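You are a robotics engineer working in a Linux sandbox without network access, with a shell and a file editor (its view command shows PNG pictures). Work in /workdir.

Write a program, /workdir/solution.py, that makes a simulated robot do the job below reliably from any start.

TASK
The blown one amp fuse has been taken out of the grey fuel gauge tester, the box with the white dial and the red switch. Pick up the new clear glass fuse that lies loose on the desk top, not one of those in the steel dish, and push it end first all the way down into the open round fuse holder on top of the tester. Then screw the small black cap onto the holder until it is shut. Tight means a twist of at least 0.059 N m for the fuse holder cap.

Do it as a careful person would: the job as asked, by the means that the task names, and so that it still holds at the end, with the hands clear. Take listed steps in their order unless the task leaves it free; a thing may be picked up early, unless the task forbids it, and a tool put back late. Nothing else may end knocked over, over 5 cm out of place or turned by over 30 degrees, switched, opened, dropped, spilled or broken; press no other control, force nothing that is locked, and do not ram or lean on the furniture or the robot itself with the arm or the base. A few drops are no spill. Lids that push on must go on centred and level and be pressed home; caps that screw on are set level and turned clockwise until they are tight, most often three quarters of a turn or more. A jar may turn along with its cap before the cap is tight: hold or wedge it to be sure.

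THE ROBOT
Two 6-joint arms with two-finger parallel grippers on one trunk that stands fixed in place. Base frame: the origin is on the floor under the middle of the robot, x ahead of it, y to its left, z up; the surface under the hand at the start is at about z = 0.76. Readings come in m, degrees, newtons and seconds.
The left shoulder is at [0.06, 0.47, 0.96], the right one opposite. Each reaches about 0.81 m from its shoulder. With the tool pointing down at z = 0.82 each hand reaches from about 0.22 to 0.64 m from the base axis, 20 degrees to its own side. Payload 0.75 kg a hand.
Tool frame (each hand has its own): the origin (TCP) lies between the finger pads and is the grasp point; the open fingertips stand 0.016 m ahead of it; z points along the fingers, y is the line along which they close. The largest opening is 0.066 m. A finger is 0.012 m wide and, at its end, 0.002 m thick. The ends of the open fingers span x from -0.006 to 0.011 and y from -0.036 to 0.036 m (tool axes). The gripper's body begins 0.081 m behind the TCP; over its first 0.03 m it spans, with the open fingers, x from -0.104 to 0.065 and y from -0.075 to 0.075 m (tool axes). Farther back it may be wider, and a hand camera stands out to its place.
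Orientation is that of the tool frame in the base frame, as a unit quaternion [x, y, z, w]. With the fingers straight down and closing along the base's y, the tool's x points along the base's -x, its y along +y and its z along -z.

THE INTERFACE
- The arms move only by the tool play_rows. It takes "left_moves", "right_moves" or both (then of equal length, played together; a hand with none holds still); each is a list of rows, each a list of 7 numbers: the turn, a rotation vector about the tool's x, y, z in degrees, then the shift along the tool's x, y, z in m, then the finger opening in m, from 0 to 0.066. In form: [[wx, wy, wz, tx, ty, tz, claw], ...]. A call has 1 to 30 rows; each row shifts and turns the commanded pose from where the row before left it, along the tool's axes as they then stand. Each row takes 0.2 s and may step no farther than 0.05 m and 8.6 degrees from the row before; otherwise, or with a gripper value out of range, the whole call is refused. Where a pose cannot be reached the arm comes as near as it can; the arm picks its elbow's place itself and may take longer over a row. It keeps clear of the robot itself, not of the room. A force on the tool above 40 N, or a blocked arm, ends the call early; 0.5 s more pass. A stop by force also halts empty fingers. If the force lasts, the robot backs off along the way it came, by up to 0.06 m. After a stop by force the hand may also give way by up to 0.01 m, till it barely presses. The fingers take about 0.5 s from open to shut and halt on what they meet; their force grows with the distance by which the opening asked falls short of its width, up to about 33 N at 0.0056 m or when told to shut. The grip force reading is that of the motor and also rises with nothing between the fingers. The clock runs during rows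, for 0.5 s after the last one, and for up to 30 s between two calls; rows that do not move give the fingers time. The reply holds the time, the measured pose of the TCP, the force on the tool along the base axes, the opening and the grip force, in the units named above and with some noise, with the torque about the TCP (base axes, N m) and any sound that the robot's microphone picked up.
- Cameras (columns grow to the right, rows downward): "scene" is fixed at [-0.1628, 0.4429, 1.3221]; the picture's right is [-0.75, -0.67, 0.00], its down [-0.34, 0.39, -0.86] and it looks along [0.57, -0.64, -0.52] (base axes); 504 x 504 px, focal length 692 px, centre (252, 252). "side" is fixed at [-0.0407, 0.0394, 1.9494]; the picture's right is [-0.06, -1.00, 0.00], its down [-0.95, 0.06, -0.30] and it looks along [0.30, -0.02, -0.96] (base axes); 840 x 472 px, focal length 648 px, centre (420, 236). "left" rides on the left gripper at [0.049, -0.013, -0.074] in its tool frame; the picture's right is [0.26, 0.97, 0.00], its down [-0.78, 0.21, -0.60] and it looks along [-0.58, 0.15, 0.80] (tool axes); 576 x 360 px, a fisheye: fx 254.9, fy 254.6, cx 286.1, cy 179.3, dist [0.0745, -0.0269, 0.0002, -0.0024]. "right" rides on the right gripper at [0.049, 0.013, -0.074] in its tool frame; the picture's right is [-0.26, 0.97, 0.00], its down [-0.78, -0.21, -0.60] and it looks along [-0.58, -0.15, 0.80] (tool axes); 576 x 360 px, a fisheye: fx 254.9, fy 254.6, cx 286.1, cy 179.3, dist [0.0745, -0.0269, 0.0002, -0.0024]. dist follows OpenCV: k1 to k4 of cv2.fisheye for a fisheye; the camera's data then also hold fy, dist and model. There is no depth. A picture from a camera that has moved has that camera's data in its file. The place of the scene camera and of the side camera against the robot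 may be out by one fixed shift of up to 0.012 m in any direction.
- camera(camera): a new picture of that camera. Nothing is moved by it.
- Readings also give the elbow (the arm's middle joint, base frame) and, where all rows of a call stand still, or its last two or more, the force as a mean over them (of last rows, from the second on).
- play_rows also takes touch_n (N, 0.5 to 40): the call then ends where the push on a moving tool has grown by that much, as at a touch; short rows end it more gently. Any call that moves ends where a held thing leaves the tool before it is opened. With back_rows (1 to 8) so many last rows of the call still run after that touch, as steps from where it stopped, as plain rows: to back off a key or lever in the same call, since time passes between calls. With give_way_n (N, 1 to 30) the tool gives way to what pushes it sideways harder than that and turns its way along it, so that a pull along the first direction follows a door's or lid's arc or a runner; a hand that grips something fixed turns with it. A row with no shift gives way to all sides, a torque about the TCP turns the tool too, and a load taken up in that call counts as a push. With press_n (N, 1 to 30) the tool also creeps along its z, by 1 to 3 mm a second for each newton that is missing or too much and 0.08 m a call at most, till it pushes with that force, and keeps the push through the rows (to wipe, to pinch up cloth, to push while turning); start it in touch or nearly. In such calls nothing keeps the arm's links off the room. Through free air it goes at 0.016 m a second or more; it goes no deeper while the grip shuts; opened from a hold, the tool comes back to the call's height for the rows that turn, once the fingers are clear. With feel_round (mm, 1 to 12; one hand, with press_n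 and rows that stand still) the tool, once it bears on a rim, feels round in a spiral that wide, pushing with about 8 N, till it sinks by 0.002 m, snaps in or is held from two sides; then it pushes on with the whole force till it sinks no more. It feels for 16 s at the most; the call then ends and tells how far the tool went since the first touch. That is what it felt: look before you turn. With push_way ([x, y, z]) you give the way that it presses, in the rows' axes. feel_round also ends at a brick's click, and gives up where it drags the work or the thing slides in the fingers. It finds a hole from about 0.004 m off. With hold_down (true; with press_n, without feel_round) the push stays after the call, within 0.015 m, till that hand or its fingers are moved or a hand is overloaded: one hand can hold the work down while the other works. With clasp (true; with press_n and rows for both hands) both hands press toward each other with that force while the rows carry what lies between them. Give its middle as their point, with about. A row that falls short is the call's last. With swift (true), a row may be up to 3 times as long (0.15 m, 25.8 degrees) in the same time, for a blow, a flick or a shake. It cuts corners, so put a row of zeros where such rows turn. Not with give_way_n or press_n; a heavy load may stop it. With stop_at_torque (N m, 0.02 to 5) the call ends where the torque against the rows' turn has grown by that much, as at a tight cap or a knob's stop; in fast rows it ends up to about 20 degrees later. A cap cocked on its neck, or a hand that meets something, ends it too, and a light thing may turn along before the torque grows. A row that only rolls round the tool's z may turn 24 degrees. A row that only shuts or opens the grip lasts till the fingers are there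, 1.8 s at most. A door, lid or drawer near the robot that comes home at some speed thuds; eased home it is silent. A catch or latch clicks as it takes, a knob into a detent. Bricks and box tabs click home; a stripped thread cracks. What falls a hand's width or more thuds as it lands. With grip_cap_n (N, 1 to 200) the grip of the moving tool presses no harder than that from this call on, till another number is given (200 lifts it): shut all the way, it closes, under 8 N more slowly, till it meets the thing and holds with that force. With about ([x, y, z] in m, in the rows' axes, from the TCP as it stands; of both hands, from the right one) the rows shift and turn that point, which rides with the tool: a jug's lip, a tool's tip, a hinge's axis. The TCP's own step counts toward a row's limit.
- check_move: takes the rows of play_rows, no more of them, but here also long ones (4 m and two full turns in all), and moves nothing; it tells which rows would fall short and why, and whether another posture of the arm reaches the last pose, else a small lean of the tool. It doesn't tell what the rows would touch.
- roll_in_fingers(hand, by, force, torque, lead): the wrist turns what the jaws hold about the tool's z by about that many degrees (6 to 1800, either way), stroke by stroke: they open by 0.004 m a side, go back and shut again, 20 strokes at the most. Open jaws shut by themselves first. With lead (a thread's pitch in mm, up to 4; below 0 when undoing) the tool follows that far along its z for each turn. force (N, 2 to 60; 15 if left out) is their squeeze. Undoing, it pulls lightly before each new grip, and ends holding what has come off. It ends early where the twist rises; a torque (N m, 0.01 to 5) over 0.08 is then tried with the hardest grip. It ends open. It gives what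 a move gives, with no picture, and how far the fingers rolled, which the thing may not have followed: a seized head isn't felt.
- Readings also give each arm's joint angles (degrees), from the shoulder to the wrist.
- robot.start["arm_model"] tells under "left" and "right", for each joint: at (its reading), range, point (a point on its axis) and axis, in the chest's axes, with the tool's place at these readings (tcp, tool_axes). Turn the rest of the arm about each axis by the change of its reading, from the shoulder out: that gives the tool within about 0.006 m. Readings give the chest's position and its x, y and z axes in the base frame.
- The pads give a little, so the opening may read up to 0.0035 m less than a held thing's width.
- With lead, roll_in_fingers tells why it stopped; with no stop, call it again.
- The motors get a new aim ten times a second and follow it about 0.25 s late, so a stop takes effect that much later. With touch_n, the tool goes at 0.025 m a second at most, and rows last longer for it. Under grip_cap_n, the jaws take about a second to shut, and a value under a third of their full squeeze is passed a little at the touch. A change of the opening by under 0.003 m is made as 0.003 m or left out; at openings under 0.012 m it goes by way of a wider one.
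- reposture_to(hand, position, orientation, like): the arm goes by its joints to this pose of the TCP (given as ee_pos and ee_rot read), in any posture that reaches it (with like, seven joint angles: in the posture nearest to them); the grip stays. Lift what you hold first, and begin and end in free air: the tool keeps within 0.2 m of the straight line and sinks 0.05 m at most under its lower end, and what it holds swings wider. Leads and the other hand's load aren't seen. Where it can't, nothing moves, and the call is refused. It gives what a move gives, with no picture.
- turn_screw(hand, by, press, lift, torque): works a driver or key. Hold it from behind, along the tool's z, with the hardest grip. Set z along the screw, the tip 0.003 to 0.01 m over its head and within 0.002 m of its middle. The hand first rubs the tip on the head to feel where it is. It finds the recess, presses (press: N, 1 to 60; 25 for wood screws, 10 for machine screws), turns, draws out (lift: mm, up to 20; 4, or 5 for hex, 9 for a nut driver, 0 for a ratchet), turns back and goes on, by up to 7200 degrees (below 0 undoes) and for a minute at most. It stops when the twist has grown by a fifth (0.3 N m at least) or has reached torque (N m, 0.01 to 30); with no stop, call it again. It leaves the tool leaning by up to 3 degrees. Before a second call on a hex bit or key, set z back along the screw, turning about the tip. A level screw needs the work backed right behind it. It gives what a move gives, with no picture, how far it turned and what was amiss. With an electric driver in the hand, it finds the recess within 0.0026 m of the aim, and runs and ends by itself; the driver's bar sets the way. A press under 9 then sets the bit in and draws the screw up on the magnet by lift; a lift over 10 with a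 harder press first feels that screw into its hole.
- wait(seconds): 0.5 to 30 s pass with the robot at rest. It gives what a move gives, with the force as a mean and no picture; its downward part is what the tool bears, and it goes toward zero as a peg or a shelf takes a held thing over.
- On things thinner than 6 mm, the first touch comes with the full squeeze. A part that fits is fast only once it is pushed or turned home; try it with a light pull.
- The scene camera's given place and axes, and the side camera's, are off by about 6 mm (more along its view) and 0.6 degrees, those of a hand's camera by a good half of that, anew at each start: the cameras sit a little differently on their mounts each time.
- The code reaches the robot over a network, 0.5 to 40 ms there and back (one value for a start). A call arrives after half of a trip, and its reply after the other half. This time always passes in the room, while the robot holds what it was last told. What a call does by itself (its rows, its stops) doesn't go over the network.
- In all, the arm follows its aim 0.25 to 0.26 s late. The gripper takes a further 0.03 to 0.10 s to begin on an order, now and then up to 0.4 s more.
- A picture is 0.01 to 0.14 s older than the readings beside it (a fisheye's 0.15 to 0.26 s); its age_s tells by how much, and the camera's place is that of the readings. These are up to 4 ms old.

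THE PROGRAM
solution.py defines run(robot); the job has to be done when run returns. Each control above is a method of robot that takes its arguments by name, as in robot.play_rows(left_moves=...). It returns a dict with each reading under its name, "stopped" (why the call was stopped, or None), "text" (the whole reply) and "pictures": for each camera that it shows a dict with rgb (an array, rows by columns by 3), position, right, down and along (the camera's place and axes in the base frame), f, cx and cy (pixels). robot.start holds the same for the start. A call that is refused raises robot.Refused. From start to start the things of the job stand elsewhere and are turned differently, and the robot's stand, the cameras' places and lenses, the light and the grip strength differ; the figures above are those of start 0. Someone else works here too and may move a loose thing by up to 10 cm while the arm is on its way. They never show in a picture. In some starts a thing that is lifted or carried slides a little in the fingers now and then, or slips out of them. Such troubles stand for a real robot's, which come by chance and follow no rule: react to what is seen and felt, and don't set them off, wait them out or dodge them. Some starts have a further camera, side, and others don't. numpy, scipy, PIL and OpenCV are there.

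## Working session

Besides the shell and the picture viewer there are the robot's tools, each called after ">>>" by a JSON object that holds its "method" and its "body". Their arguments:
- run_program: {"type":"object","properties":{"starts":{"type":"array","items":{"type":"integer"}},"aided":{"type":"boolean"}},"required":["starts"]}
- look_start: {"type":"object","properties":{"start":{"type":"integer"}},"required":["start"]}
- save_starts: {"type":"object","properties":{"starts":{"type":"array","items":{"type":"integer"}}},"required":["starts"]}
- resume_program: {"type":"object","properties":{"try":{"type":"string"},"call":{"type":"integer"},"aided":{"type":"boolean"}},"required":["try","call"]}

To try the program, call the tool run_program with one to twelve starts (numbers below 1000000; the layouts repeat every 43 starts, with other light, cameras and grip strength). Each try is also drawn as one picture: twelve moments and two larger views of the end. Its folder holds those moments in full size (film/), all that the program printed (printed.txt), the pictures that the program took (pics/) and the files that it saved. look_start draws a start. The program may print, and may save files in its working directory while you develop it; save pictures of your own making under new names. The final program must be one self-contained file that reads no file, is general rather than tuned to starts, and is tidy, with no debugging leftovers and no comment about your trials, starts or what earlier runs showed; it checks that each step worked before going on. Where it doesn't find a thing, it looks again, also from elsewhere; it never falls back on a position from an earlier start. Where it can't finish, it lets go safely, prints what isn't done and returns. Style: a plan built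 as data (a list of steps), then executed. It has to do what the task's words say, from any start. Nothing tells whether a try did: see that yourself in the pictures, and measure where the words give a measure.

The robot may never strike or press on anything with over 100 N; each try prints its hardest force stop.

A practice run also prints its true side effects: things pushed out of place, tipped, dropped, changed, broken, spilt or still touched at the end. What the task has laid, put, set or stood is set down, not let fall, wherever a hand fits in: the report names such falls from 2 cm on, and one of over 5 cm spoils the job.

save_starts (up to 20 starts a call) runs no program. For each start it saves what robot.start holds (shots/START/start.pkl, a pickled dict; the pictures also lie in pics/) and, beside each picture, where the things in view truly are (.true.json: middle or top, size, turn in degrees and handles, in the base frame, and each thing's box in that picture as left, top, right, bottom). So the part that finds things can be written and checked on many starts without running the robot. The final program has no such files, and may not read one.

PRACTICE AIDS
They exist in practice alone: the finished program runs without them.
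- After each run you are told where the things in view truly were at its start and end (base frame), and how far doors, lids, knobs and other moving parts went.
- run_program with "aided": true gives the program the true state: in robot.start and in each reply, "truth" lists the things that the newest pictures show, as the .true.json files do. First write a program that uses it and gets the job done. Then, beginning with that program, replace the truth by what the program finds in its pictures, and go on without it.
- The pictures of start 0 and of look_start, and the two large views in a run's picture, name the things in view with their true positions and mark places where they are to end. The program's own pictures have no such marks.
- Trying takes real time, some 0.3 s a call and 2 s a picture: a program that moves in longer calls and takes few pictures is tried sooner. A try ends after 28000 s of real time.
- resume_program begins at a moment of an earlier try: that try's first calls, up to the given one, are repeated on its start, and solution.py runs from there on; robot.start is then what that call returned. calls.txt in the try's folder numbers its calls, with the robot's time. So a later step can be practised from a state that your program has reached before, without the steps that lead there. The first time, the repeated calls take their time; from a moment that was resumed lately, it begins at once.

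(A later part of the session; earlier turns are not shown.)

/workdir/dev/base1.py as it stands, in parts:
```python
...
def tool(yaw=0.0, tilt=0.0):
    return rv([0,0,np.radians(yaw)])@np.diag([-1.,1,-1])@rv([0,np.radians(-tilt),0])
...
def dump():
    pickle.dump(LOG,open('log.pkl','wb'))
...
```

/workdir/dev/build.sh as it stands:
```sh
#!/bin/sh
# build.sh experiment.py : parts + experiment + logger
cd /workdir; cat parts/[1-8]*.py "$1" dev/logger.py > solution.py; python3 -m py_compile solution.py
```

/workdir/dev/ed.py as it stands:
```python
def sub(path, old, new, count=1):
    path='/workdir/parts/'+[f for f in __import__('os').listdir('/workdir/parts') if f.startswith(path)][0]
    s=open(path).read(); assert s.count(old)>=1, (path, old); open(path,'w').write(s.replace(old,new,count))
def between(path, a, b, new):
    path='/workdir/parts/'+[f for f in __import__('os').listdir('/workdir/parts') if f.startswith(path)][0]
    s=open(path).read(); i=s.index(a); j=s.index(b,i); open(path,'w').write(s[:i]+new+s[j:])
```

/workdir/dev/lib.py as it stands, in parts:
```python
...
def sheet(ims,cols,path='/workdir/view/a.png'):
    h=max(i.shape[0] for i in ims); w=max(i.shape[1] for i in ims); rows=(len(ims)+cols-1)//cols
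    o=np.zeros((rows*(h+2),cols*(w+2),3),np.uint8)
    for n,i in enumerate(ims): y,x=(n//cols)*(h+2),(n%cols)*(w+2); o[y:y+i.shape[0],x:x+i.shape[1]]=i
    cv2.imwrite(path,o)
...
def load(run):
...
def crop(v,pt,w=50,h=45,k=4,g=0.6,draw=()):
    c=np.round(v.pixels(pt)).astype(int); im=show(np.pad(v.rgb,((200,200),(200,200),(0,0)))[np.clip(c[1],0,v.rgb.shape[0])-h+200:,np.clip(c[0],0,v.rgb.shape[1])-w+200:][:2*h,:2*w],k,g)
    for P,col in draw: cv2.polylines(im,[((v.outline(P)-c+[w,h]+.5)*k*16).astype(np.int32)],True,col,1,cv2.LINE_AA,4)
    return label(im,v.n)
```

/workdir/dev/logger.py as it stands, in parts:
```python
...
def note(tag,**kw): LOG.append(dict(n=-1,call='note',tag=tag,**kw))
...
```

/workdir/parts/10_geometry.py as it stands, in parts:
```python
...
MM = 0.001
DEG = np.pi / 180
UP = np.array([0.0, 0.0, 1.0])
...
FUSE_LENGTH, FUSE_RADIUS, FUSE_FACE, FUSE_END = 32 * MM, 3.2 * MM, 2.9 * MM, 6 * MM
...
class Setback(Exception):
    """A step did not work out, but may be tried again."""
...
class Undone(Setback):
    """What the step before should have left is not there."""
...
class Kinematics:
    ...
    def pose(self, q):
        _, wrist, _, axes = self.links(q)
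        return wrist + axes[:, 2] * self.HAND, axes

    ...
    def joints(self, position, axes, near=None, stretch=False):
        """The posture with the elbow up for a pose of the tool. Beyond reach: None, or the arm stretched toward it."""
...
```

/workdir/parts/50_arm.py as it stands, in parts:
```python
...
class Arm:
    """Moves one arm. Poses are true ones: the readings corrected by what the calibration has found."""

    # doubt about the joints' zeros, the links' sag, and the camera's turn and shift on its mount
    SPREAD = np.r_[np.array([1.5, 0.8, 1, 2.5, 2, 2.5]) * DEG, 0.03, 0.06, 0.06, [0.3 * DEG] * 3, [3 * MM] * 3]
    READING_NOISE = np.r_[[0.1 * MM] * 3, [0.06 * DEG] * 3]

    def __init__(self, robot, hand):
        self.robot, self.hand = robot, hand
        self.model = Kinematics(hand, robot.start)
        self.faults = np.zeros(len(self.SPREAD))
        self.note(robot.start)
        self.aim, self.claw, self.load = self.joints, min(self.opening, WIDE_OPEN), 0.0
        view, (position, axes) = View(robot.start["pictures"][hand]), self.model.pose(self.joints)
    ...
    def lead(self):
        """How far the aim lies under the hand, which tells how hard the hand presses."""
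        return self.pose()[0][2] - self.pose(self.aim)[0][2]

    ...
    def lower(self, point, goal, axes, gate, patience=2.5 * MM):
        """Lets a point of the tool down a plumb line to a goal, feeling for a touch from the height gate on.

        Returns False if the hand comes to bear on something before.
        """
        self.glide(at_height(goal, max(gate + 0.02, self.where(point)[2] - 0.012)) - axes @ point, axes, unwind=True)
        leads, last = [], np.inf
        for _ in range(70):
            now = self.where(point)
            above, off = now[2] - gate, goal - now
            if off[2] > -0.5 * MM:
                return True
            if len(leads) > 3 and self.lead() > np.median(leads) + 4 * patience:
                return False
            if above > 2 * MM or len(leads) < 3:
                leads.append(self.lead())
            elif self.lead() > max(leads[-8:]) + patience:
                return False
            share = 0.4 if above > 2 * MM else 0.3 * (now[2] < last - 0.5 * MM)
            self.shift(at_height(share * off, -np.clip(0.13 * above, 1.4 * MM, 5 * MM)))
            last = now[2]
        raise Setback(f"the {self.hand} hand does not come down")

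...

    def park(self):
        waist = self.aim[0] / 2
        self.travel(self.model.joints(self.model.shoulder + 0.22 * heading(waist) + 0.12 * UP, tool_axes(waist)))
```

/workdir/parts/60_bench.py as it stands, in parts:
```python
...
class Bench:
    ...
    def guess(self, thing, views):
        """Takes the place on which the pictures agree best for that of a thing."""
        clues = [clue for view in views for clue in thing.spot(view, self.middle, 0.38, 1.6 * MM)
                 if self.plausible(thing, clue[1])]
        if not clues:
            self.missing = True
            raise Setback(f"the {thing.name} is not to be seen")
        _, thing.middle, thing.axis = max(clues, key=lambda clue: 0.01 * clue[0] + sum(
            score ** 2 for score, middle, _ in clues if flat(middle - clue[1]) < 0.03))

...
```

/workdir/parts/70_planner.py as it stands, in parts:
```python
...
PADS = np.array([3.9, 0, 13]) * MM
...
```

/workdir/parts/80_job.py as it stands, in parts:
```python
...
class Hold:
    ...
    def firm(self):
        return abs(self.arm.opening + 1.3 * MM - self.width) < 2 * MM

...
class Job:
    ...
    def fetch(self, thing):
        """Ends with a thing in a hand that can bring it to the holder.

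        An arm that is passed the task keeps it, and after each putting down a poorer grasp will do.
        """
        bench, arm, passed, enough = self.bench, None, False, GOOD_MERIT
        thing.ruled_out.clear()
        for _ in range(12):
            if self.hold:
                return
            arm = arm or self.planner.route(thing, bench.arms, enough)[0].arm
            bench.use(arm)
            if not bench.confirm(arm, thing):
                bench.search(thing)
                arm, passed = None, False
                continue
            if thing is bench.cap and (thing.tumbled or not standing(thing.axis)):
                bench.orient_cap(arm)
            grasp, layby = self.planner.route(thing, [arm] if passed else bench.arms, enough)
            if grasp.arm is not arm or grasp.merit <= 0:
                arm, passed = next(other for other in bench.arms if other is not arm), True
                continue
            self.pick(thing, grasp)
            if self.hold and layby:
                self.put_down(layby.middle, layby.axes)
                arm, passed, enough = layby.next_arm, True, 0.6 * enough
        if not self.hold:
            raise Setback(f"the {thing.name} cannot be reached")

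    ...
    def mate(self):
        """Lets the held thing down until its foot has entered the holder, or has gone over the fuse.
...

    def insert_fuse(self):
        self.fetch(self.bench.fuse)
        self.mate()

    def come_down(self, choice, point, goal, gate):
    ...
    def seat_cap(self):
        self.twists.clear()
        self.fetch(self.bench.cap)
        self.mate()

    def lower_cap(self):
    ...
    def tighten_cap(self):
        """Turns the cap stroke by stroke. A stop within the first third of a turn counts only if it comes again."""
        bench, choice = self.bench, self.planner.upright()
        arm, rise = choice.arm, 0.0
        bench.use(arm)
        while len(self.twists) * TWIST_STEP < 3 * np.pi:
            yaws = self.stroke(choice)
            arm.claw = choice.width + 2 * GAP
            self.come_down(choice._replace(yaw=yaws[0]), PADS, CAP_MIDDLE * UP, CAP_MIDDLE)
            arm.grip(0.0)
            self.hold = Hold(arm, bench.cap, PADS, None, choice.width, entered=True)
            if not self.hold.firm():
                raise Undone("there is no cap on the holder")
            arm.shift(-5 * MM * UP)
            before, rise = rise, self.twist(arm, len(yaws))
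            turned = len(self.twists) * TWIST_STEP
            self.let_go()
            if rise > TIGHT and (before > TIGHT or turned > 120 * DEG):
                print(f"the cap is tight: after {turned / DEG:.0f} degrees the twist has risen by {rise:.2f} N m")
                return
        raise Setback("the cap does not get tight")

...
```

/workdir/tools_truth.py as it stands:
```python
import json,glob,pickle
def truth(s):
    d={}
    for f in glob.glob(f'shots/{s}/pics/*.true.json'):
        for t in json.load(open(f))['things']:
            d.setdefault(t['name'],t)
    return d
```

View /workdir/runs/043_start231/film.png

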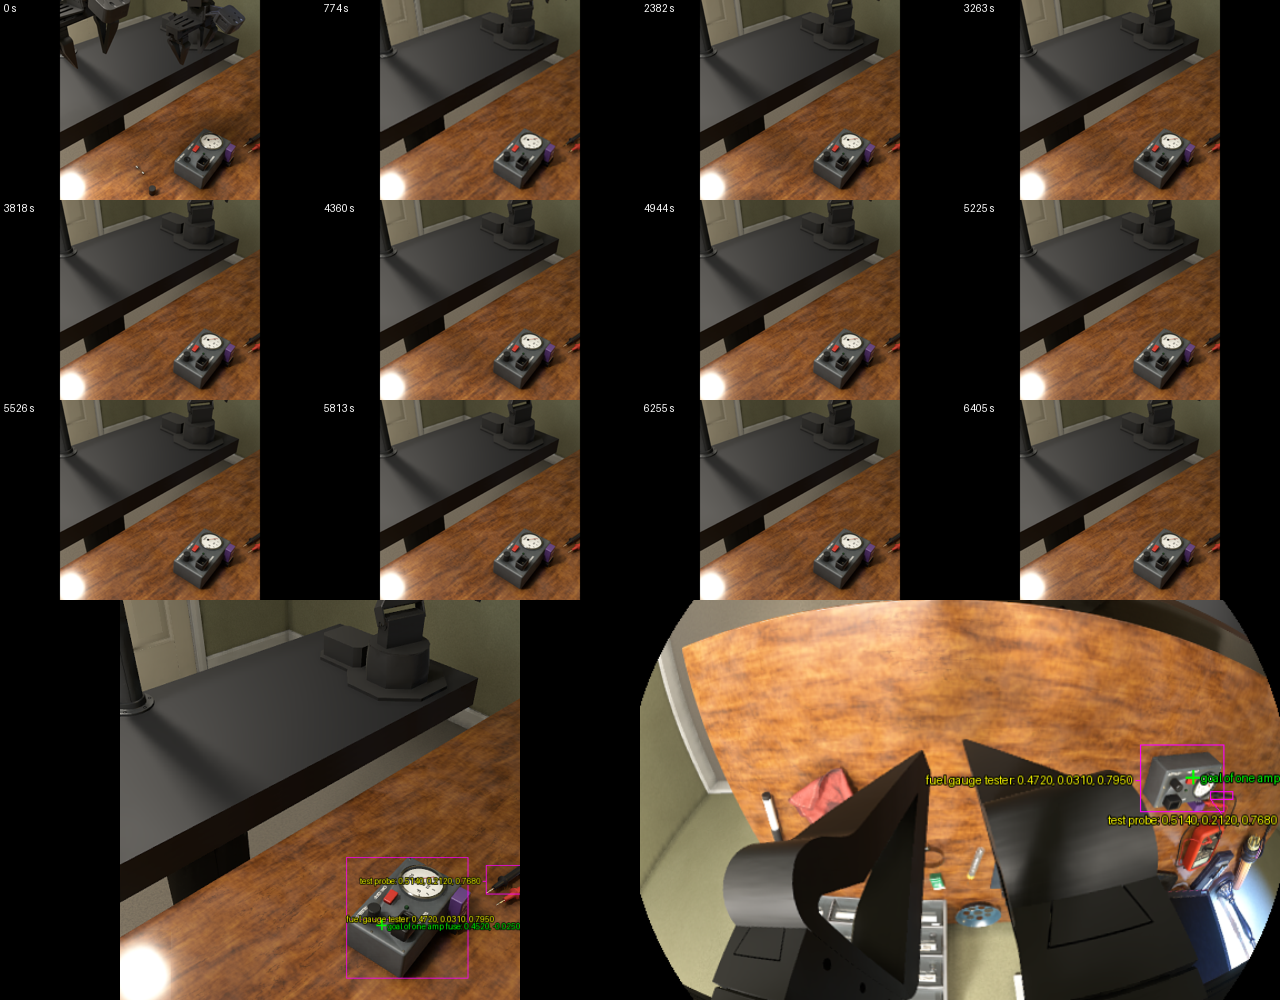

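```bash
cd /workdir && free -g | head -2 && cat > /tmp/s.py <<'E'
exec(open('dev/lib.py').read())
D=pickle.load(open('runs/043_start231/log.pkl','rb')); D['log']=D['log'][:420]; pickle.dump(D,open('runs/043_start231/log.pkl','wb'))
np.set_printoptions(precision=1,suppress=True,linewidth=200)
L=[e for e in D['log'] if e['call']!='note']
k=[i for i,e in enumerate(L) if 'lower_cap' in e['who']][0]
for f in L[k-2:k+75]:
    r=f['rep']; h='left' if 'left_moves' in f['kw'] else 'right'
    if 'right_ee_pos' in r: print(f['n'],f['call'][:4],h[0],','.join(f['who'][1:5]),np.array(r[h+'_ee_pos'])*1000,np.array(r[h+'_contact_force']),f"op {r[h+'_opening']*1000:.1f} g {r[h+'_grip_force']:.0f} tz {r[h+'_wrist_torque'][2]:.2f}",r.get('stopped') or '')
E
python3 /tmp/s.py; cd runs/043_start231/pics && ls | awk -F_ '$1+0>500' | xargs rm -f; df -h /workdir | tail -1
```

```text
               total        used        free      shared  buff/cache   available
Mem:               3           0           3           0           0           3
219 play r follow,shift,lower,mate [458.2 -35.1 841.9] [2.6 4.1 4.7] op 15.4 g 34 tz 0.02 
220 play r follow,shift,lower,mate [458.3 -34.9 840.2] [2.8 2.5 5.4] op 15.4 g 34 tz 0.01 
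221 play r follow,shift,press,new [458.4 -34.8 838.1] [1.1 1.1 5.1] op 15.4 g 33 tz -0.01 
222 play r follow,shift,press,new [458.6 -34.8 836.4] [1.3 2.  5.1] op 15.4 g 33 tz 0.03 
223 play r follow,shift,press,new [458.7 -34.8 834.7] [0.8 1.4 5.4] op 15.4 g 33 tz -0.01 
224 play r follow,shift,press,new [459.2 -34.6 833.2] [2.1 1.7 6.2] op 15.4 g 33 tz 0.01 
225 play r follow,shift,press,new [458.5 -35.  831.2] [3.4 3.7 6.6] op 15.4 g 33 tz -0.02 
226 play r follow,shift,press,new [458.6 -35.1 831.2] [1.1 0.  8.5] op 15.4 g 33 tz -0.04 
227 play r follow,shift,press,new [458.7 -35.1 831.1] [ 1.2 -0.1  9.9] op 15.4 g 33 tz -0.02 
228 play r follow,shift,press,new [459.2 -34.6 831.1] [ 0.9 -0.2 13.2] op 15.4 g 33 tz -0.03 
229 play r grip,let_go,lower_cap,trouble_with [459.1 -35.1 824.7] [2.5 3.7 5.5] op 30.4 g 0 tz 0.04 
230 play r follow,glide,lift,withdraw [456.8 -36.8 828.3] [-0.7  0.1 -8.6] op 30.4 g 0 tz 0.01 
231 play r follow,glide,lift,withdraw [456.9 -36.9 838.5] [ 5.3  6.  -8.2] op 30.4 g 0 tz -0.01 
232 play r follow,glide,lift,withdraw [456.8 -37.1 846.7] [-0.2 -0.4 -9.3] op 30.4 g 0 tz -0.03 
233 play r follow,glide,withdraw,let_go [457.5 -36.2 885.3] [-0.3  0.1 -8.6] op 30.4 g 0 tz -0.01 
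234 play r follow,sweep,travel,approach [460.4 -43.7 889.8] [-20.4 -18.8  -3.4] op 30.4 g 0 tz -0.03 
235 play r follow,glide,approach,hover [462.  -43.7 879.3] [3.2 3.3 6.6] op 30.4 g 0 tz -0.01 
236 wait r hover,come_down,tighten_cap,trouble_with [462.  -43.7 878.8] [3.4 3.  5.2] op 30.4 g 0 tz 0.02 
238 play r follow,glide,come_down,tighten_cap [457.8 -35.3 864.6] [-22.1 -22.   -0.7] op 30.4 g 0 tz 0.09 
239 play r follow,glide,lower,come_down [461.  -29.5 857.3] [3.9 4.7 4.9] op 30.4 g 0 tz 0.01 
240 play r follow,shift,lower,come_down [458.2 -31.5 846.5] [12.2 11.1  2.6] op 30.4 g 0 tz 0.04 
241 play r follow,shift,lower,come_down [457.7 -31.6 845.9] [ 0.1 -0.9  1.9] op 30.4 g 0 tz 0.01 
242 play r follow,shift,lower,come_down [458.4 -31.5 845.5] [8.8 7.5 3.8] op 30.4 g 0 tz 0.02 
243 play r follow,shift,lower,come_down [457.8 -32.  842. ] [12.3 11.1  2.6] op 30.4 g 0 tz 0.01 
244 play r follow,shift,lower,come_down [457.6 -31.8 841.9] [-1.  -0.7  2.3] op 30.4 g 0 tz 0.00 
245 play r follow,shift,lower,come_down [458.  -31.6 841.8] [3.2 2.3 3.8] op 30.4 g 0 tz 0.05 
246 play r follow,shift,lower,come_down [458.1 -31.  841.4] [-1.4 -2.4  3.5] op 30.4 g 0 tz 0.04 
247 play r follow,shift,lower,come_down [458.9 -30.9 841.6] [8.4 6.6 5.5] op 30.4 g 0 tz 0.00 
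248 play r follow,shift,lower,come_down [458.6 -30.9 840.2] [8.2 7.5 3.6] op 30.4 g 0 tz -0.01 
249 play r follow,shift,lower,come_down [458.  -31.2 838.2] [8.2 7.8 4.8] op 30.4 g 0 tz 0.03 
250 play r follow,shift,lower,come_down [457.5 -32.1 835.8] [8.9 8.9 3.6] op 30.4 g 0 tz 0.05 
251 play r follow,shift,lower,come_down [457.7 -31.8 835.3] [7.7 7.5 4.3] op 30.4 g 0 tz 0.00 
252 play r follow,shift,lower,come_down [457.8 -31.4 834.8] [2.5 3.1 3.8] op 30.4 g 0 tz 0.05 
253 play r grip,tighten_cap,trouble_with,run [457.9 -31.4 834.6] [-2.8 -3.9  5.6] op 15.7 g 33 tz -0.08 
254 play r follow,shift,tighten_cap,trouble_with [458.  -31.4 834.6] [1.7 1.4 9.6] op 15.7 g 33 tz -0.01 
255 play r follow,twist,tighten_cap,trouble_with [458.2 -31.6 834.5] [12.   9.4 14.2] op 15.7 g 33 tz 0.10 
256 play r follow,twist,tighten_cap,trouble_with [458.3 -31.6 834.3] [12.7  9.5 12.6] op 15.7 g 33 tz 0.05 
257 play r follow,twist,tighten_cap,trouble_with [458.5 -31.7 834. ] [12.2 10.9 13.3] op 15.7 g 33 tz -0.01 
258 play r follow,twist,tighten_cap,trouble_with [458.8 -31.7 833.8] [12.3  9.  13.6] op 15.7 g 33 tz 0.06 
259 play r follow,twist,tighten_cap,trouble_with [458.8 -31.9 833.6] [14.3 13.1 10.3] op 15.7 g 33 tz 0.02 
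260 play r follow,twist,tighten_cap,trouble_with [459.2 -31.9 833.5] [11.1  9.4 10.8] op 15.7 g 34 tz 0.01 
261 play r follow,twist,tighten_cap,trouble_with [459.4 -31.8 833.6] [ 4.4  2.8 10. ] op 15.4 g 33 tz -0.01 
262 play r follow,twist,tighten_cap,trouble_with [459.7 -32.1 833.5] [13.4 12.3 11.8] op 15.4 g 33 tz 0.01 
263 play r follow,twist,tighten_cap,trouble_with [460.  -32.3 833.5] [-4.4 -6.5  5.3] op 15.4 g 33 tz 0.04 
264 play r follow,twist,tighten_cap,trouble_with [460.3 -32.4 833.5] [ -8.8 -12.    3.9] op 15.4 g 33 tz 0.04 
265 play r follow,twist,tighten_cap,trouble_with [460.5 -32.8 833.5] [2.8 0.3 7. ] op 15.4 g 33 tz -0.01 
266 play r follow,twist,tighten_cap,trouble_with [460.9 -32.9 833.6] [-15.6 -19.6   2.1] op 15.4 g 33 tz 0.00 
267 play r follow,twist,tighten_cap,trouble_with [461.2 -33.2 833.6] [-15.5 -19.7   1.8] op 15.4 g 33 tz 0.01 
268 play r follow,twist,tighten_cap,trouble_with [461.2 -33.6 833.9] [-14.1 -17.5   1.6] op 15.4 g 33 tz 0.05 
269 play r follow,twist,tighten_cap,trouble_with [461.2 -33.9 834. ] [-13.9 -19.8   2. ] op 15.4 g 33 tz 0.05 
270 play r follow,twist,tighten_cap,trouble_with [461.4 -34.1 834.1] [-11.8 -17.1   2.7] op 15.4 g 33 tz 0.03 
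271 play r follow,twist,tighten_cap,trouble_with [461.5 -34.1 834.3] [ -9.1 -14.4   2.7] op 15.4 g 33 tz 0.05 
272 play r follow,twist,tighten_cap,trouble_with [461.7 -34.3 834.5] [-14.2 -20.7   2.3] op 15.4 g 33 tz 0.09 
273 play r follow,twist,tighten_cap,trouble_with [462.  -34.4 834.7] [-11.7 -18.4   2.8] op 15.4 g 33 tz 0.09 
274 play r follow,twist,tighten_cap,trouble_with [462.3 -34.5 834.9] [-12.6 -17.9   3.9] op 15.4 g 34 tz 0.07 
275 play r follow,twist,tighten_cap,trouble_with [462.5 -34.4 835.1] [-15.5 -23.2   3.7] op 15.4 g 33 tz 0.06 
276 play r follow,twist,tighten_cap,trouble_with [461.4 -33.6 835.4] [-16.7 -24.3   4.4] op 15.4 g 33 tz 0.08 
277 play r grip,let_go,tighten_cap,trouble_with [458.  -33.6 828.7] [-20.3 -26.1   1. ] op 30.4 g 0 tz 0.10 
278 play r follow,glide,lift,withdraw [456.  -32.9 833. ] [-3.3 -4.3 -8.3] op 30.4 g 0 tz 0.03 
279 play r follow,glide,lift,withdraw [456.1 -32.5 842.1] [-2.8 -3.1 -8.6] op 30.4 g 0 tz 0.04 
280 play r follow,glide,lift,withdraw [456.2 -33.2 850.1] [ 5.   7.7 -8.1] op 30.4 g 0 tz 0.04 
281 play r follow,glide,withdraw,let_go [452.6 -40.8 891.8] [22.8 26.9 -0.4] op 30.4 g 0 tz 0.08 
282 play r follow,sweep,travel,approach [453.7 -34.9 888. ] [-22.2 -21.9  -3.2] op 30.4 g 0 tz -0.05 
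283 play r follow,glide,approach,hover [456.9 -32.7 874.1] [-22.4 -21.2  -1.5] op 30.4 g 0 tz -0.01 
284 wait r hover,come_down,tighten_cap,trouble_with [457.2 -32.5 874.1] [-21.  -19.5  -0.7] op 30.4 g 0 tz -0.03 
286 play r follow,glide,come_down,tighten_cap [456.6 -30.3 870.3] [4.1 2.4 3.8] op 30.4 g 0 tz 0.05 
287 play r follow,glide,lower,come_down [452.4 -30.6 852.2] [24.3 23.9 -1. ] op 30.4 g 0 tz 0.07 
288 play r follow,shift,lower,come_down [452.5 -30.5 851.4] [23.8 22.4 -1. ] op 30.4 g 0 tz 0.07 
289 play r follow,shift,lower,come_down [452.8 -30.  851.3] [11.1 10.8 -3.3] op 30.4 g 0 tz 0.03 
290 play r follow,shift,lower,come_down [452.2 -30.1 851.5] [ 7.6  6.7 -1.2] op 30.4 g 0 tz 0.04 
291 play r follow,shift,lower,come_down [452.2 -29.9 851.7] [-3.2 -3.4 -2.8] op 30.4 g 0 tz 0.06 
292 play r follow,shift,lower,come_down [452.9 -29.4 851.9] [-2.3 -1.9 -1.1] op 30.4 g 0 tz 0.08 
293 play r follow,shift,lower,come_down [453.7 -28.5 852.2] [0.9 1.6 0.1] op 30.4 g 0 tz 0.06 
294 play r follow,shift,lower,come_down [454.4 -28.  852.2] [11.7 12.1  2.8] op 30.4 g 0 tz 0.04 
295 play r grip,tighten_cap,trouble_with,run [454.  -28.1 851.2] [11.7 11.6  1.7] op 0.0 g 22 tz 0.06 
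/dev/vda        252G  9.9G   72G  13% /
```

```bash
cd /workdir && grep -n -A3 "^class .*\(Exception\|Setback\)" parts/10_geometry.py && cat > /tmp/e.py <<'E'
exec(open('dev/ed.py').read())
sub('50','''            if len(leads) > 3 and self.lead() > np.median(leads) + 4 * patience:''','''            if len(leads) > 3 and self.lead() > np.median(leads) + 4 * patience and self.push > 8:''')
sub('50','''    def park(self):''','''    def holds(self, width):
        return abs(self.opening + 1.3 * MM - width) < 2 * MM

    def park(self):''')
sub('80','''        return abs(self.arm.opening + 1.3 * MM - self.width) < 2 * MM''','''        return self.arm.holds(self.width)''')
sub('80','''            if not self.hold.firm():
                raise Undone("there is no cap on the holder")
''','''            if arm.holds(2 * FUSE_RADIUS):
                raise Undone("there is no cap on the fuse")
            if not self.hold.firm():
                raise Setback("the fingers missed the cap")
''')
sub('80','''        for _ in range(12):
            if self.hold:''','''        for _ in range(8):
            if self.hold:''')
sub('80','''raise Setback(f"the {thing.name} cannot be reached")''','''raise Lost(f"the {thing.name} cannot be found or reached")''')
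sub('60','''raise Setback(f"the {thing.name} is not to be seen")''','''raise Lost(f"the {thing.name} is not to be seen")''')
sub('80','''    def insert_fuse(self):
        self.fetch(self.bench.fuse)
        self.mate()
''','''    def bring(self, thing):
        """A thing that has left the hand and is not on the desk may sit in its place; the next step feels for it."""
        try:
            self.fetch(thing)
        except Lost:
            if thing.tumbled:
                return
            raise
        self.twists.clear()
        self.mate()

    def insert_fuse(self):
        self.bring(self.bench.fuse)
''')
sub('80','''        self.twists.clear()
        self.fetch(self.bench.cap)
        self.mate()
''','''        self.bring(self.bench.cap)
''')
E
python3 /tmp/e.py; sed -n 1,75p parts/10_geometry.py
```

```text
28:class Setback(Exception):
29-    """A step did not work out, but may be tried again."""
30-
31-
32:class Stopped(Setback):
33-    """The robot has ended a move early."""
34-
35-
36:class Short(Setback):
37-    """The robot has kept a hand from going where it was sent."""
38-
39-
40:class Moved(Setback):
41-    """Something is no longer where the step had planned for it."""
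42-
43-
44:class Undone(Setback):
45-    """What the step before should have left is not there."""
46-
47-
"""Puts the new fuse into the fuel gauge tester and screws the holder's cap on.

Each arm first calibrates itself on the tester's printed panel, because the motor readings are degrees off.
Fuse and cap are then measured with the hand cameras, and are passed from arm to arm by way of the desk
where one arm cannot reach both them and the holder. Lengths are in metres, angles in radians.
"""
from collections import namedtuple
from itertools import product

import cv2
import numpy as np
from scipy.spatial.transform import Rotation

MM = 0.001
DEG = np.pi / 180
UP = np.array([0.0, 0.0, 1.0])
HANDS = ("left", "right")

DESK_Z = 0.76
PANEL_Z = DESK_Z + 0.05
FUSE_LENGTH, FUSE_RADIUS, FUSE_FACE, FUSE_END = 32 * MM, 3.2 * MM, 2.9 * MM, 6 * MM
CAP_HEIGHT, CAP_RADIUS, CAP_FACE = 20 * MM, 8.5 * MM, 7.3 * MM
FUSE_TOP, CAP_SEAT = 16 * MM, 2 * MM  # over the panel: the top of a fuse that is home, and the rim of the loose cap
SAFE_Z = DESK_Z + 0.11
WIDE_OPEN = 0.066


class Setback(Exception):
    """A step did not work out, but may be tried again."""


class Stopped(Setback):
    """The robot has ended a move early."""


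class Short(Setback):
    """The robot has kept a hand from going where it was sent."""


class Moved(Setback):
    """Something is no longer where the step had planned for it."""


class Undone(Setback):
    """What the step before should have left is not there."""


# ---------------------------------------------------------------- geometry

def turn(vector):
    return cv2.Rodrigues(np.asarray(vector, float))[0]


def turn_between(start, end):
    """Rotation vector, in base axes, that takes one orientation to another."""
    return Rotation.from_matrix(end @ start.T).as_rotvec()


def about_y(angle):
    c, s = np.cos(angle), np.sin(angle)
    return np.array([[c, 0, s], [0, 1, 0], [-s, 0, c]])


def about_z(angle):
    c, s = np.cos(angle), np.sin(angle)
    return np.array([[c, -s, 0], [s, c, 0], [0, 0, 1]])


def heading(yaw):
    return np.array([np.cos(yaw), np.sin(yaw), 0.0])


def bearing(vector):
    return np.arctan2(vector[1], vector[0])
```

```bash
cd /workdir && cat > /tmp/s.py <<'E'
exec(open('dev/lib.py').read())
np.set_printoptions(precision=1,suppress=True,linewidth=200)
for run in ('043_start244','043_start221'):
    D,V,A=load(run); L=[e for e in D['log'] if e['call']!='note']; print(run)
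    last=None
    for e,nx in zip(L,L[1:]):
        if e['call']=='camera' and 'mate' in e['who']:
            T={t['name']:t for t in e['rep'].get('truth',[])}
            s=f"  {e['n']} pic {e['who'][2]} holder {e['extra']['holder']*1000}"
            for k in ('tester fuse holder','one amp fuse','fuse holder cap'):
                if k in T: s+=f" | {k[-4:]} {np.array(T[k].get('centre',T[k].get('top')))*1000}"
            print(s)
        if 'mate' in e['who'] and ('lower' in e['who'] or 'press' in e['who']) and not ('lower' in nx['who'] or 'press' in nx['who']):
            h='left' if 'left_moves' in e['kw'] else 'right'; a=A[h]; a.faults=e['arms'][h][2]; a.note(e['rep']); p,R=a.pose()
            print(f"{e['n']} end tip {(p+R@PADS-e['extra']['holder'])*1000} F {np.array(e['rep'][h+'_contact_force'])} elbow {a.joints[2]/DEG:.0f}")
E
python3 /tmp/s.py
```

```text
043_start244
  79 pic mate holder [454.8  51.6 811.2] | lder [448.  59. 794.] | fuse [452.   1. 870.] |  cap [ 440. -130.  770.]
100 end tip [ 0.4 -2.4 16.6] F [-13.7 -13.1   6.1] elbow 65
  240 pic mate holder [454.7  51.4 811.2] | lder [448.  59. 794.] | fuse [449.  59. 810.] |  cap [447.  60. 882.]
264 end tip [ 0.8  1.1 22.8] F [12.7 17.4 12.9] elbow 57
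  270 pic sight_fuse holder [454.9  51.5 810.7] | lder [448.  59. 794.] | fuse [447.  58. 810.] |  cap [450.  29. 870.]
  274 pic mate holder [454.6  52.  810.7] | lder [448.  59. 794.] | fuse [447.  58. 810.] |  cap [445.  59. 880.]
299 end tip [-5.8 -4.  31.1] F [1.8 3.1 5.1] elbow 61
  305 pic sight_fuse holder [454.9  51.7 810.8] | lder [448.  59. 794.] | fuse [447.  58. 810.] |  cap [450.  30. 888.]
  309 pic mate holder [454.8  51.8 810.8] | lder [448.  59. 794.] | fuse [447.  58. 810.] |  cap [445.  58. 881.]
336 end tip [-6.1 -4.8 28.4] F [3.3 4.2 4.2] elbow 61
  342 pic sight_fuse holder [454.6  51.5 810.7] | lder [448.  59. 794.] | fuse [447.  58. 810.] |  cap [450.  31. 888.]
  346 pic mate holder [454.8  51.7 810.6] | lder [448.  59. 794.] | fuse [447.  58. 810.] |  cap [446.  59. 879.]
369 end tip [-6.5 -4.6 31.8] F [6.  8.  2.9] elbow 61
  375 pic sight_fuse holder [454.5  51.4 809.9] | lder [448.  59. 794.] | fuse [447.  58. 810.] |  cap [450.  30. 889.]
  379 pic mate holder [454.8  52.  810. ] | lder [448.  59. 794.] | fuse [447.  58. 810.] |  cap [445.  59. 879.]
405 end tip [-6.4 -6.  29.5] F [3.  5.7 3.2] elbow 62
  411 pic sight_fuse holder [455.2  51.9 810.9] | lder [448.  59. 794.] | fuse [447.  58. 810.] |  cap [451.  31. 888.]
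  415 pic mate holder [454.6  51.6 810.9] | lder [448.  59. 794.] | fuse [447.  58. 810.] |  cap [446.  59. 885.]
043_start221
  83 pic mate holder [300.1  18.7 810.5] | lder [296.  21. 794.] | fuse [304.  15. 867.] |  cap [ 440. -130.  770.]
101 end tip [ 2.7  0.  23.9] F [-10.9 -12.5   9.6] elbow 56
  108 pic mate holder [299.2  19.4 810.7] | lder [296.  21. 794.] | fuse [305.  16. 869.] |  cap [ 440. -130.  770.]
128 end tip [ 2.3  0.4 23.9] F [-14.  -18.2   8.6] elbow 57
  135 pic mate holder [299.4  19.1 810.8] | lder [296.  21. 794.] | fuse [303.  16. 868.] |  cap [ 440. -130.  770.]
154 end tip [ 2.8  0.2 24. ] F [ -7.6 -10.6   8.3] elbow 56
  161 pic mate holder [299.   19.2 810.8] | lder [296.  21. 794.] | fuse [304.  16. 868.] |  cap [ 440. -130.  770.]
179 end tip [ 2.3 -0.4 23.8] F [-7.5 -9.2  6.5] elbow 57
  186 pic mate holder [299.2  19.1 810.9] | lder [296.  21. 794.] | fuse [303.  16. 868.] |  cap [ 440. -130.  770.]
210 end tip [ 3.  -1.5 16. ] F [4.  3.3 6.4] elbow 58
  300 pic mate holder [299.8  18.7 810.7] | lder [296.  21. 794.] | fuse [296.  22. 810.] |  cap [286.  14. 876.]
```

```bash
cd /workdir && cat > /tmp/e.py <<'E'
exec(open('dev/ed.py').read())
sub('10','''class Undone(Setback):''','''class Lost(Setback):
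    """A thing is not to be had from the desk."""


class Undone(Setback):''')
E
python3 /tmp/e.py; cat > /tmp/s.py <<'E'
exec(open('dev/lib.py').read())
np.set_printoptions(precision=1,suppress=True,linewidth=200)
D,V,A=load('043_start244'); L=[e for e in D['log'] if e['call']!='note']
for e,nx in zip(L,L[1:]):
    if (241<=e['n']<=265 or 275<=e['n']<=300) and e['call']=='play_rows':
        h='right'; a=A[h]; a.faults=e['arms'][h][2]; a.note(e['rep']); p,R=a.pose(); a.aim=nx['arms'][h][1]; q,Q=a.pose(a.aim)
        print(f"{e['n']} {e['who'][2]:6s} pad {(p+R@PADS-e['extra']['holder'])*1000} aim-pad {(q+Q@PADS-p-R@PADS)*1000} F {np.array(e['rep'][h+'_contact_force'])} lag {(a.aim-a.joints)/DEG}")
print(a.joints/DEG)
ims=[crop(v,v.tool[0]+v.tool[1]@PADS-0.02*UP,70,70,2.5) for v in V if v.n in (240,274,309,415)]+[crop(v,D['log'][v.n-1]['extra']['holder']+0.01*UP,35,35,5) for v in V if v.n in (270,305,342,411)]
sheet(ims,4)
E
sed -i 's/\*k\*16)/*k*16)/' dev/lib.py; python3 /tmp/s.py
```

```text
241 glide  pad [-2.4 -0.2 62.7] aim-pad [-1.  -0.9 -6.1] F [3.  3.  5.7] lag [-0.   0.2  0.8  0.  -0.7  0.4]
242 glide  pad [-2.5 -2.  46.7] aim-pad [-1.2 -0.7 -5.8] F [ 0.4 -1.   5.5] lag [-0.1  0.1  0.8  0.4 -0.8 -0.3]
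243 shift  pad [-2.5 -1.9 43.9] aim-pad [-1.1 -0.4 -5.6] F [2.  0.9 6.2] lag [-0.1  0.2  0.6  0.4 -0.6 -0.3]
244 shift  pad [-2.9 -2.2 39.7] aim-pad [-0.7  0.2 -3.6] F [-3.6 -7.2  4.2] lag [-0.1  0.1  0.6  0.3 -0.8 -0.2]
245 shift  pad [-2.6 -1.5 39.8] aim-pad [-0.8 -0.  -5.3] F [2.3 2.8 5.3] lag [-0.1  0.3  0.4  0.4 -0.6 -0.3]
246 shift  pad [-2.7 -2.1 35.2] aim-pad [-0.6  0.8 -2.4] F [-4.1 -7.9  3.4] lag [-0.1  0.1  0.3  0.4 -0.7 -0.3]
247 shift  pad [-2.9 -2.3 33.4] aim-pad [-0.2  1.4 -2. ] F [ -7.7 -12.1   2.5] lag [-0.1  0.1  0.2  0.4 -0.7 -0.3]
248 shift  pad [-3.1 -2.6 30.7] aim-pad [ 0.3  2.3 -0.7] F [-12.5 -20.9   2.5] lag [-0.1  0.1  0.   0.4 -0.8 -0.3]
249 shift  pad [-2.8 -1.9 29.3] aim-pad [ 0.3  2.2 -0.7] F [-12.5 -21.    3.1] lag [-0.1  0.1  0.   0.4 -0.8 -0.2]
250 shift  pad [-2.5 -1.5 27.9] aim-pad [ 0.2  2.2 -0.7] F [-13.4 -20.9   2.6] lag [-0.1  0.1  0.1  0.4 -0.8 -0.2]
251 shift  pad [-2.3 -0.4 27.6] aim-pad [ 0.1  1.3 -1.8] F [ -8.3 -13.4   3.5] lag [-0.1  0.2  0.1  0.4 -0.6 -0.2]
252 shift  pad [-1.7 -0.  28. ] aim-pad [-0.5  0.9 -3.6] F [-3.4 -6.1  4.5] lag [-0.1  0.3  0.2  0.4 -0.6 -0.3]
253 shift  pad [-2.2 -0.3 25.1] aim-pad [-0.   1.2 -2.1] F [-11.2 -18.3   2.4] lag [-0.1  0.1  0.3  0.4 -0.8 -0.2]
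254 shift  pad [-1.9  0.4 24.2] aim-pad [-0.3  0.3 -2.6] F [5.4 6.2 3.8] lag [-0.1  0.1  0.2  0.4 -0.5 -0.4]
255 shift  pad [-1.7  0.7 24.1] aim-pad [-0.7 -0.3 -3.9] F [-0.6  0.2  5.1] lag [-0.1  0.1  0.5  0.4 -0.7 -0.3]
256 shift  pad [-1.3  1.  23.4] aim-pad [-1.1 -0.6 -4.6] F [5.1 7.5 6.7] lag [-0.1  0.2  0.5  0.6 -0.5 -0.4]
257 shift  pad [-1.1  1.2 23.4] aim-pad [-1.6 -1.4 -6. ] F [1.3 2.2 6.4] lag [-0.1  0.1  0.9  0.6 -0.7 -0.3]
258 shift  pad [-1.   1.4 23.4] aim-pad [-1.6 -1.7 -7.4] F [ 0.  -0.6  7.5] lag [-0.1  0.2  0.9  0.5 -0.7 -0.2]
259 shift  pad [-0.6  1.8 23.7] aim-pad [-2.1 -2.  -9.1] F [3.6 6.  8.4] lag [-0.1  0.3  0.9  0.6 -0.7 -0.3]
260 shift  pad [ 0.6  2.2 23. ] aim-pad [ -3.9  -3.1 -10.4] F [ 9.5 15.   9.8] lag [-0.1  0.2  1.1  0.9 -0.5 -0.3]
261 shift  pad [ 0.8  2.1 22.8] aim-pad [ -5.   -3.7 -12.3] F [12.5 18.4 11.2] lag [-0.1  0.3  1.2  1.1 -0.3 -0.2]
262 shift  pad [ 0.9  2.  22.9] aim-pad [ -6.1  -4.4 -14.3] F [11.3 17.2 11.7] lag [-0.   0.4  1.3  1.  -0.2 -0.2]
263 shift  pad [ 0.7  1.2 22.9] aim-pad [ -7.   -4.4 -16.4] F [10.7 17.3 12. ] lag [ 0.   0.6  1.4  1.1 -0.3 -0.2]
264 shift  pad [ 0.8  1.1 22.8] aim-pad [ -7.   -4.2 -18.2] F [12.7 17.4 12.9] lag [ 0.   0.9  1.1  1.2 -0.1 -0.2]
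265 glide  pad [-3.5 -2.2 23.4] aim-pad [ 0.5  4.2 20.6] F [ 3.9  5.  -5.4] lag [ 0.  -1.8 -0.1  0.6  0.  -0.3]
275 glide  pad [-7.3 -4.3 53.3] aim-pad [1.1 0.2 9.3] F [ 9.4 14.6  2.6] lag [-0.2 -1.   0.4  0.5 -0.3 -0.1]
276 glide  pad [-7.9 -4.3 45.4] aim-pad [ 3.9  0.9 20.6] F [11.2 17.9 -2.2] lag [-0.3 -1.9  0.1  0.2 -0.2 -0.3]
277 shift  pad [-7.2 -4.3 45.7] aim-pad [ 4.   0.6 17.9] F [11.3 20.1 -0.6] lag [-0.3 -1.7  0.2  0.2 -0.3 -0.3]
278 shift  pad [-6.2 -4.3 45.6] aim-pad [ 3.6  0.5 15.6] F [ 8.6 15.  -1. ] lag [-0.3 -1.5  0.2  0.2 -0.4 -0.3]
279 shift  pad [-5.6 -4.5 44.7] aim-pad [ 3.1  0.5 14.1] F [10.2 17.7  0.1] lag [-0.3 -1.4  0.2  0.1 -0.3 -0.2]
280 shift  pad [-6.  -5.  42.2] aim-pad [ 3.4  0.8 14.3] F [10.9 16.9 -0.6] lag [-0.3 -1.3  0.   0.2 -0.2 -0.1]
281 shift  pad [-5.7 -4.5 42.5] aim-pad [ 3.1  0.5 12. ] F [ 6.2 11.8  1.2] lag [-0.3 -1.1  0.1  0.2 -0.2 -0.1]
282 shift  pad [-5.3 -4.2 42.8] aim-pad [ 2.6 -0.   9.7] F [ 6.4 10.9  1.4] lag [-0.2 -1.   0.2  0.2 -0.3 -0.1]
283 shift  pad [-5.4 -4.4 41.6] aim-pad [ 2.4 -0.   8.9] F [ 7.5 13.7  1.4] lag [-0.2 -0.9  0.3  0.1 -0.4 -0. ]
284 shift  pad [-5.3 -4.8 40.4] aim-pad [2.1 0.2 8.2] F [ 7.8 13.   1.4] lag [-0.2 -0.9  0.4  0.1 -0.5 -0. ]
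285 shift  pad [-5.6 -4.7 39.1] aim-pad [2.2 0.1 7.8] F [ 7.8 12.8  1.9] lag [-0.2 -0.8  0.3  0.1 -0.3  0. ]
286 shift  pad [-5.5 -4.6 38.6] aim-pad [ 1.9 -0.1  6.7] F [ 6.8 13.2  2.6] lag [-0.2 -0.7  0.3  0.1 -0.4  0. ]
287 shift  pad [-5.2 -4.4 38.5] aim-pad [ 1.4 -0.4  5.3] F [ 7.4 11.5  2.1] lag [-0.2 -0.7  0.4  0.1 -0.4  0. ]
288 shift  pad [-5.6 -5.3 36.1] aim-pad [1.5 0.2 6.3] F [ 7.1 12.   1.6] lag [-0.2 -0.7  0.3  0.1 -0.4 -0.2]
289 shift  pad [-5.7 -5.7 35.3] aim-pad [1.4 0.8 5.7] F [ 7.9 11.5  2.6] lag [-0.1 -0.5  0.1  0.2 -0.4 -0.1]
290 shift  pad [-5.4 -5.3 35.4] aim-pad [1.  0.7 4.2] F [ 6.7 10.5  2.9] lag [-0.1 -0.4  0.1  0.1 -0.3 -0. ]
291 shift  pad [-5.3 -5.5 35.3] aim-pad [0.7 1.  2.9] F [0.5 1.2 2.3] lag [-0.1 -0.3  0.2  0.1 -0.5 -0. ]
292 shift  pad [-5.2 -5.2 35.2] aim-pad [0.3 1.  1.5] F [2.3 3.3 3.4] lag [-0.  -0.2  0.2  0.1 -0.5 -0. ]
293 shift  pad [-5.2 -5.3 33.9] aim-pad [0.  1.1 1.4] F [5.5 8.8 2.8] lag [-0.  -0.1  0.1  0.2 -0.3 -0.1]
294 shift  pad [-5.  -5.1 33.9] aim-pad [-0.6  1.1  0.1] F [5.  6.9 4.1] lag [ 0.  -0.1  0.2  0.2 -0.4 -0.1]
295 shift  pad [-5.5 -5.7 31.8] aim-pad [-0.4  1.8  0.7] F [5.6 8.3 2.8] lag [ 0.1 -0.  -0.   0.2 -0.3 -0. ]
296 shift  pad [-5.2 -5.1 31.9] aim-pad [-0.9  1.4 -0.8] F [5.8 6.5 3.7] lag [ 0.1  0.1 -0.1  0.2 -0.2 -0. ]
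297 shift  pad [-6.  -4.7 31.4] aim-pad [-0.5  1.1 -1.7] F [4.7 6.7 4.5] lag [ 0.   0.2 -0.   0.3 -0.3 -0.2]
298 shift  pad [-6.1 -4.6 31.3] aim-pad [-0.4  0.9 -2.9] F [-0.4 -2.2  4.5] lag [-0.   0.2  0.1  0.2 -0.5 -0.1]
299 shift  pad [-5.8 -4.  31.1] aim-pad [-0.7  0.1 -4.2] F [1.8 3.1 5.1] lag [-0.   0.3  0.2  0.2 -0.4 -0.1]
300 glide  pad [-6.9 -6.  29.9] aim-pad [ 2.5  5.3 29.5] F [ 2.7  2.2 -9.4] lag [-0.1 -2.4 -0.4  0.7  0.1 -0.6]
[ 57.3  47.5  61.1 -16.7  43.3  39.4]
```

View /workdir/view/a.png

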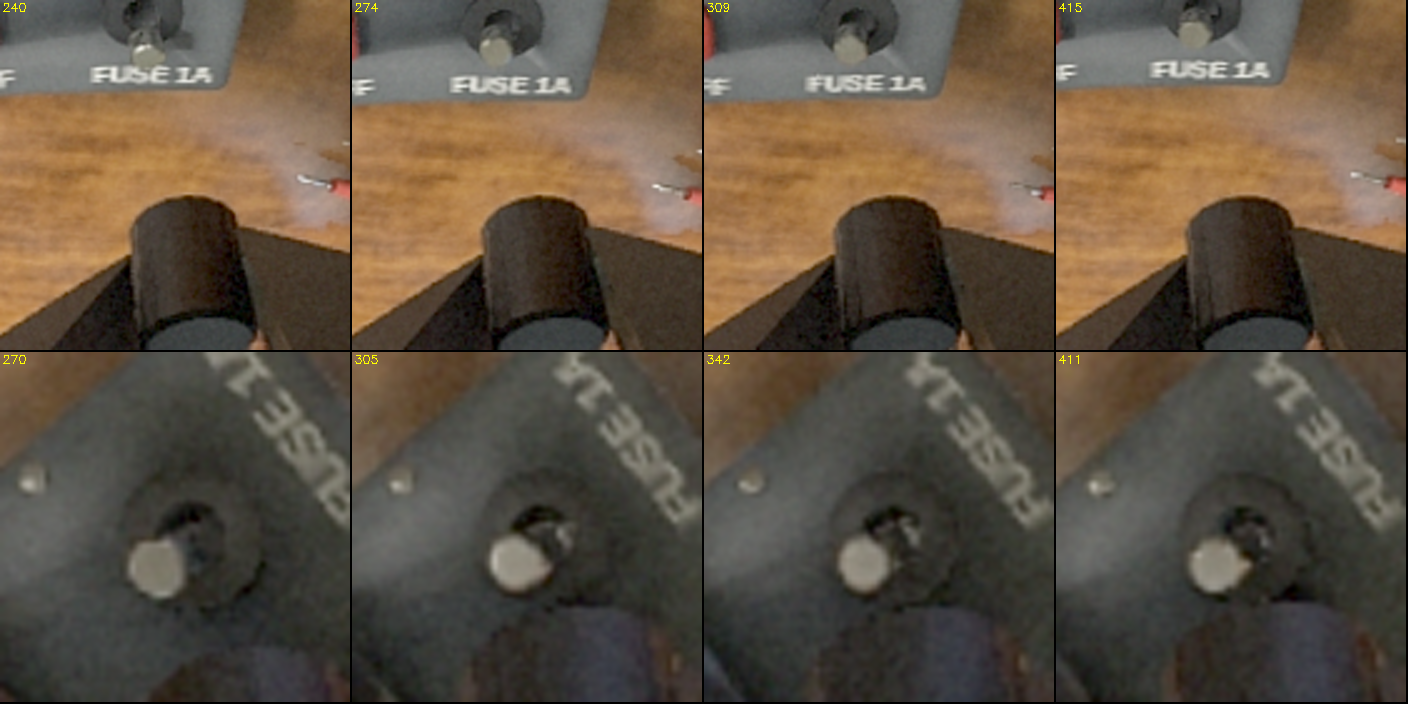

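```bash
cd /workdir && cat > /tmp/s.py <<'E'
exec(open('dev/lib.py').read())
from collections import defaultdict
np.set_printoptions(precision=1,suppress=True,linewidth=200)
ends=defaultdict(list); free=[]
for f in sorted(glob.glob('runs/03[45]*/log.pkl')+glob.glob('runs/04[03]*/log.pkl')):
    D=pickle.load(open(f,'rb')); L=[e for e in D['log'] if e['call']=='play_rows']; seq=[]
    for e,nx in zip(L,L[1:]):
        if 'lower' in e['who']:
            h='left' if 'left_moves' in e['kw'] else 'right'; r=e['rep']; seq.append((r[h+'_contact_force'][2],r[h+'_ee_pos'][2]*1000,r[h+'_opening']*1000))
            if 'lower' not in nx['who']:
                s=np.array(seq); seq=[]; ctx=e['who'][e['who'].index('lower')+1]
                stuck=s[-3,1]-s[-1,1]<0.8
                ends[ctx,bool(stuck)].append(s[-1,0]); free.append(np.median(s[:len(s)*2//3,0]))
for k in sorted(ends): print(k,len(ends[k]),np.percentile(ends[k],[0,5,10,25,50,75,100]))
print('free',np.percentile(free,[0,5,25,50,75,95,100]))
E
python3 /tmp/s.py
```

```text
('come_down', False) 55 [ 0.9  1.9  2.5  4.5  5.7  8.1 19.2]
('come_down', True) 19 [ 0.7  2.6  6.2  8.1  8.6  9.2 15.4]
('mate', False) 66 [ 2.3  4.   4.5  5.7  6.5  7.6 13.7]
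('mate', True) 34 [ 2.9  3.9  4.7  7.   8.4  9.6 11.1]
('pick', False) 51 [3.1 4.  4.1 4.5 5.1 5.6 8.4]
('pick', True) 56 [ 7.6  8.1  9.1 10.8 12.1 14.2 19.3]
('put_down', True) 34 [ 7.7  8.8  9.3 10.1 10.8 12.6 16.7]
free [-1.2  2.3  4.5  5.2  5.7  6.3  7. ]
```

```bash
cd /workdir && cat > /tmp/e.py <<'E'
exec(open('dev/ed.py').read())
sub('50','''            if len(leads) > 3 and self.lead() > np.median(leads) + 4 * patience and self.push > 8:''','''            if bears and len(leads) > 3 and self.lead() > np.median(leads) + 4 * patience:''')
sub('50','''            elif self.lead() > max(leads[-8:]) + patience:''','''            elif bears and self.lead() > max(leads[-8:]) + patience:''')
sub('50','''            above, off = now[2] - gate, goal - now
''','''            above, off, bears = now[2] - gate, goal - now, self.push > self.FRICTION
''')
sub('50','''    READING_NOISE =''','''    FRICTION = 7  # N: a push that is read as less may be the joints' own
    READING_NOISE =''')
E
python3 /tmp/e.py; dev/build.sh /dev/null && echo ok; sed -n '/    def lower/,/    def grip/p' parts/50_arm.py; cat dev/drop.py
```

```text
ok
    def lower(self, point, goal, axes, gate, patience=2.5 * MM):
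        """Lets a point of the tool down a plumb line to a goal, feeling for a touch from the height gate on.

        Returns False if the hand comes to bear on something before.
        """
        self.glide(at_height(goal, max(gate + 0.02, self.where(point)[2] - 0.012)) - axes @ point, axes, unwind=True)
        leads, last = [], np.inf
        for _ in range(70):
            now = self.where(point)
            above, off, bears = now[2] - gate, goal - now, self.push > self.FRICTION
            if off[2] > -0.5 * MM:
                return True
            if bears and len(leads) > 3 and self.lead() > np.median(leads) + 4 * patience:
                return False
            if above > 2 * MM or len(leads) < 3:
                leads.append(self.lead())
            elif bears and self.lead() > max(leads[-8:]) + patience:
                return False
            share = 0.4 if above > 2 * MM else 0.3 * (now[2] < last - 0.5 * MM)
            self.shift(at_height(share * off, -np.clip(0.13 * above, 1.4 * MM, 5 * MM)))
            last = now[2]
        raise Setback(f"the {self.hand} hand does not come down")

    def grip(self, opening):


# ---- dev only: lets each thing fall once while it is carried
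import sys as _sys
_play=Arm.play; DROPS={'fuse':DROP_FUSE,'cap':DROP_CAP}; _rng=np.random.default_rng(); _left={}
def _play2(s,rows):
    f=_sys._getframe(1); who=[]
    while f: who.append(f.f_code.co_name); f=f.f_back
    name='cap' if 'seat_cap' in who else 'fuse'
    if s.load and not s.claw and DROPS[name] and 'lower' not in who and 'grip' not in who:
        _left.setdefault(name,int(_rng.integers(*globals().get('DROP_AT',(3,26)))))
        if len(rows)>=_left[name]:
            DROPS[name]-=1; _play(s,rows[:_left.pop(name)])
            print('DROP',name,s.pose()[0].round(3),who[2:6])
            s.claw=s.opening+0.008; _play(s,[s.aim]*3); s.claw=0.0; _play(s,[s.aim]*3)
            raise Stopped('the thing has left the tool')
        _left[name]-=len(rows)
    _play(s,rows)
Arm.play=_play2
```

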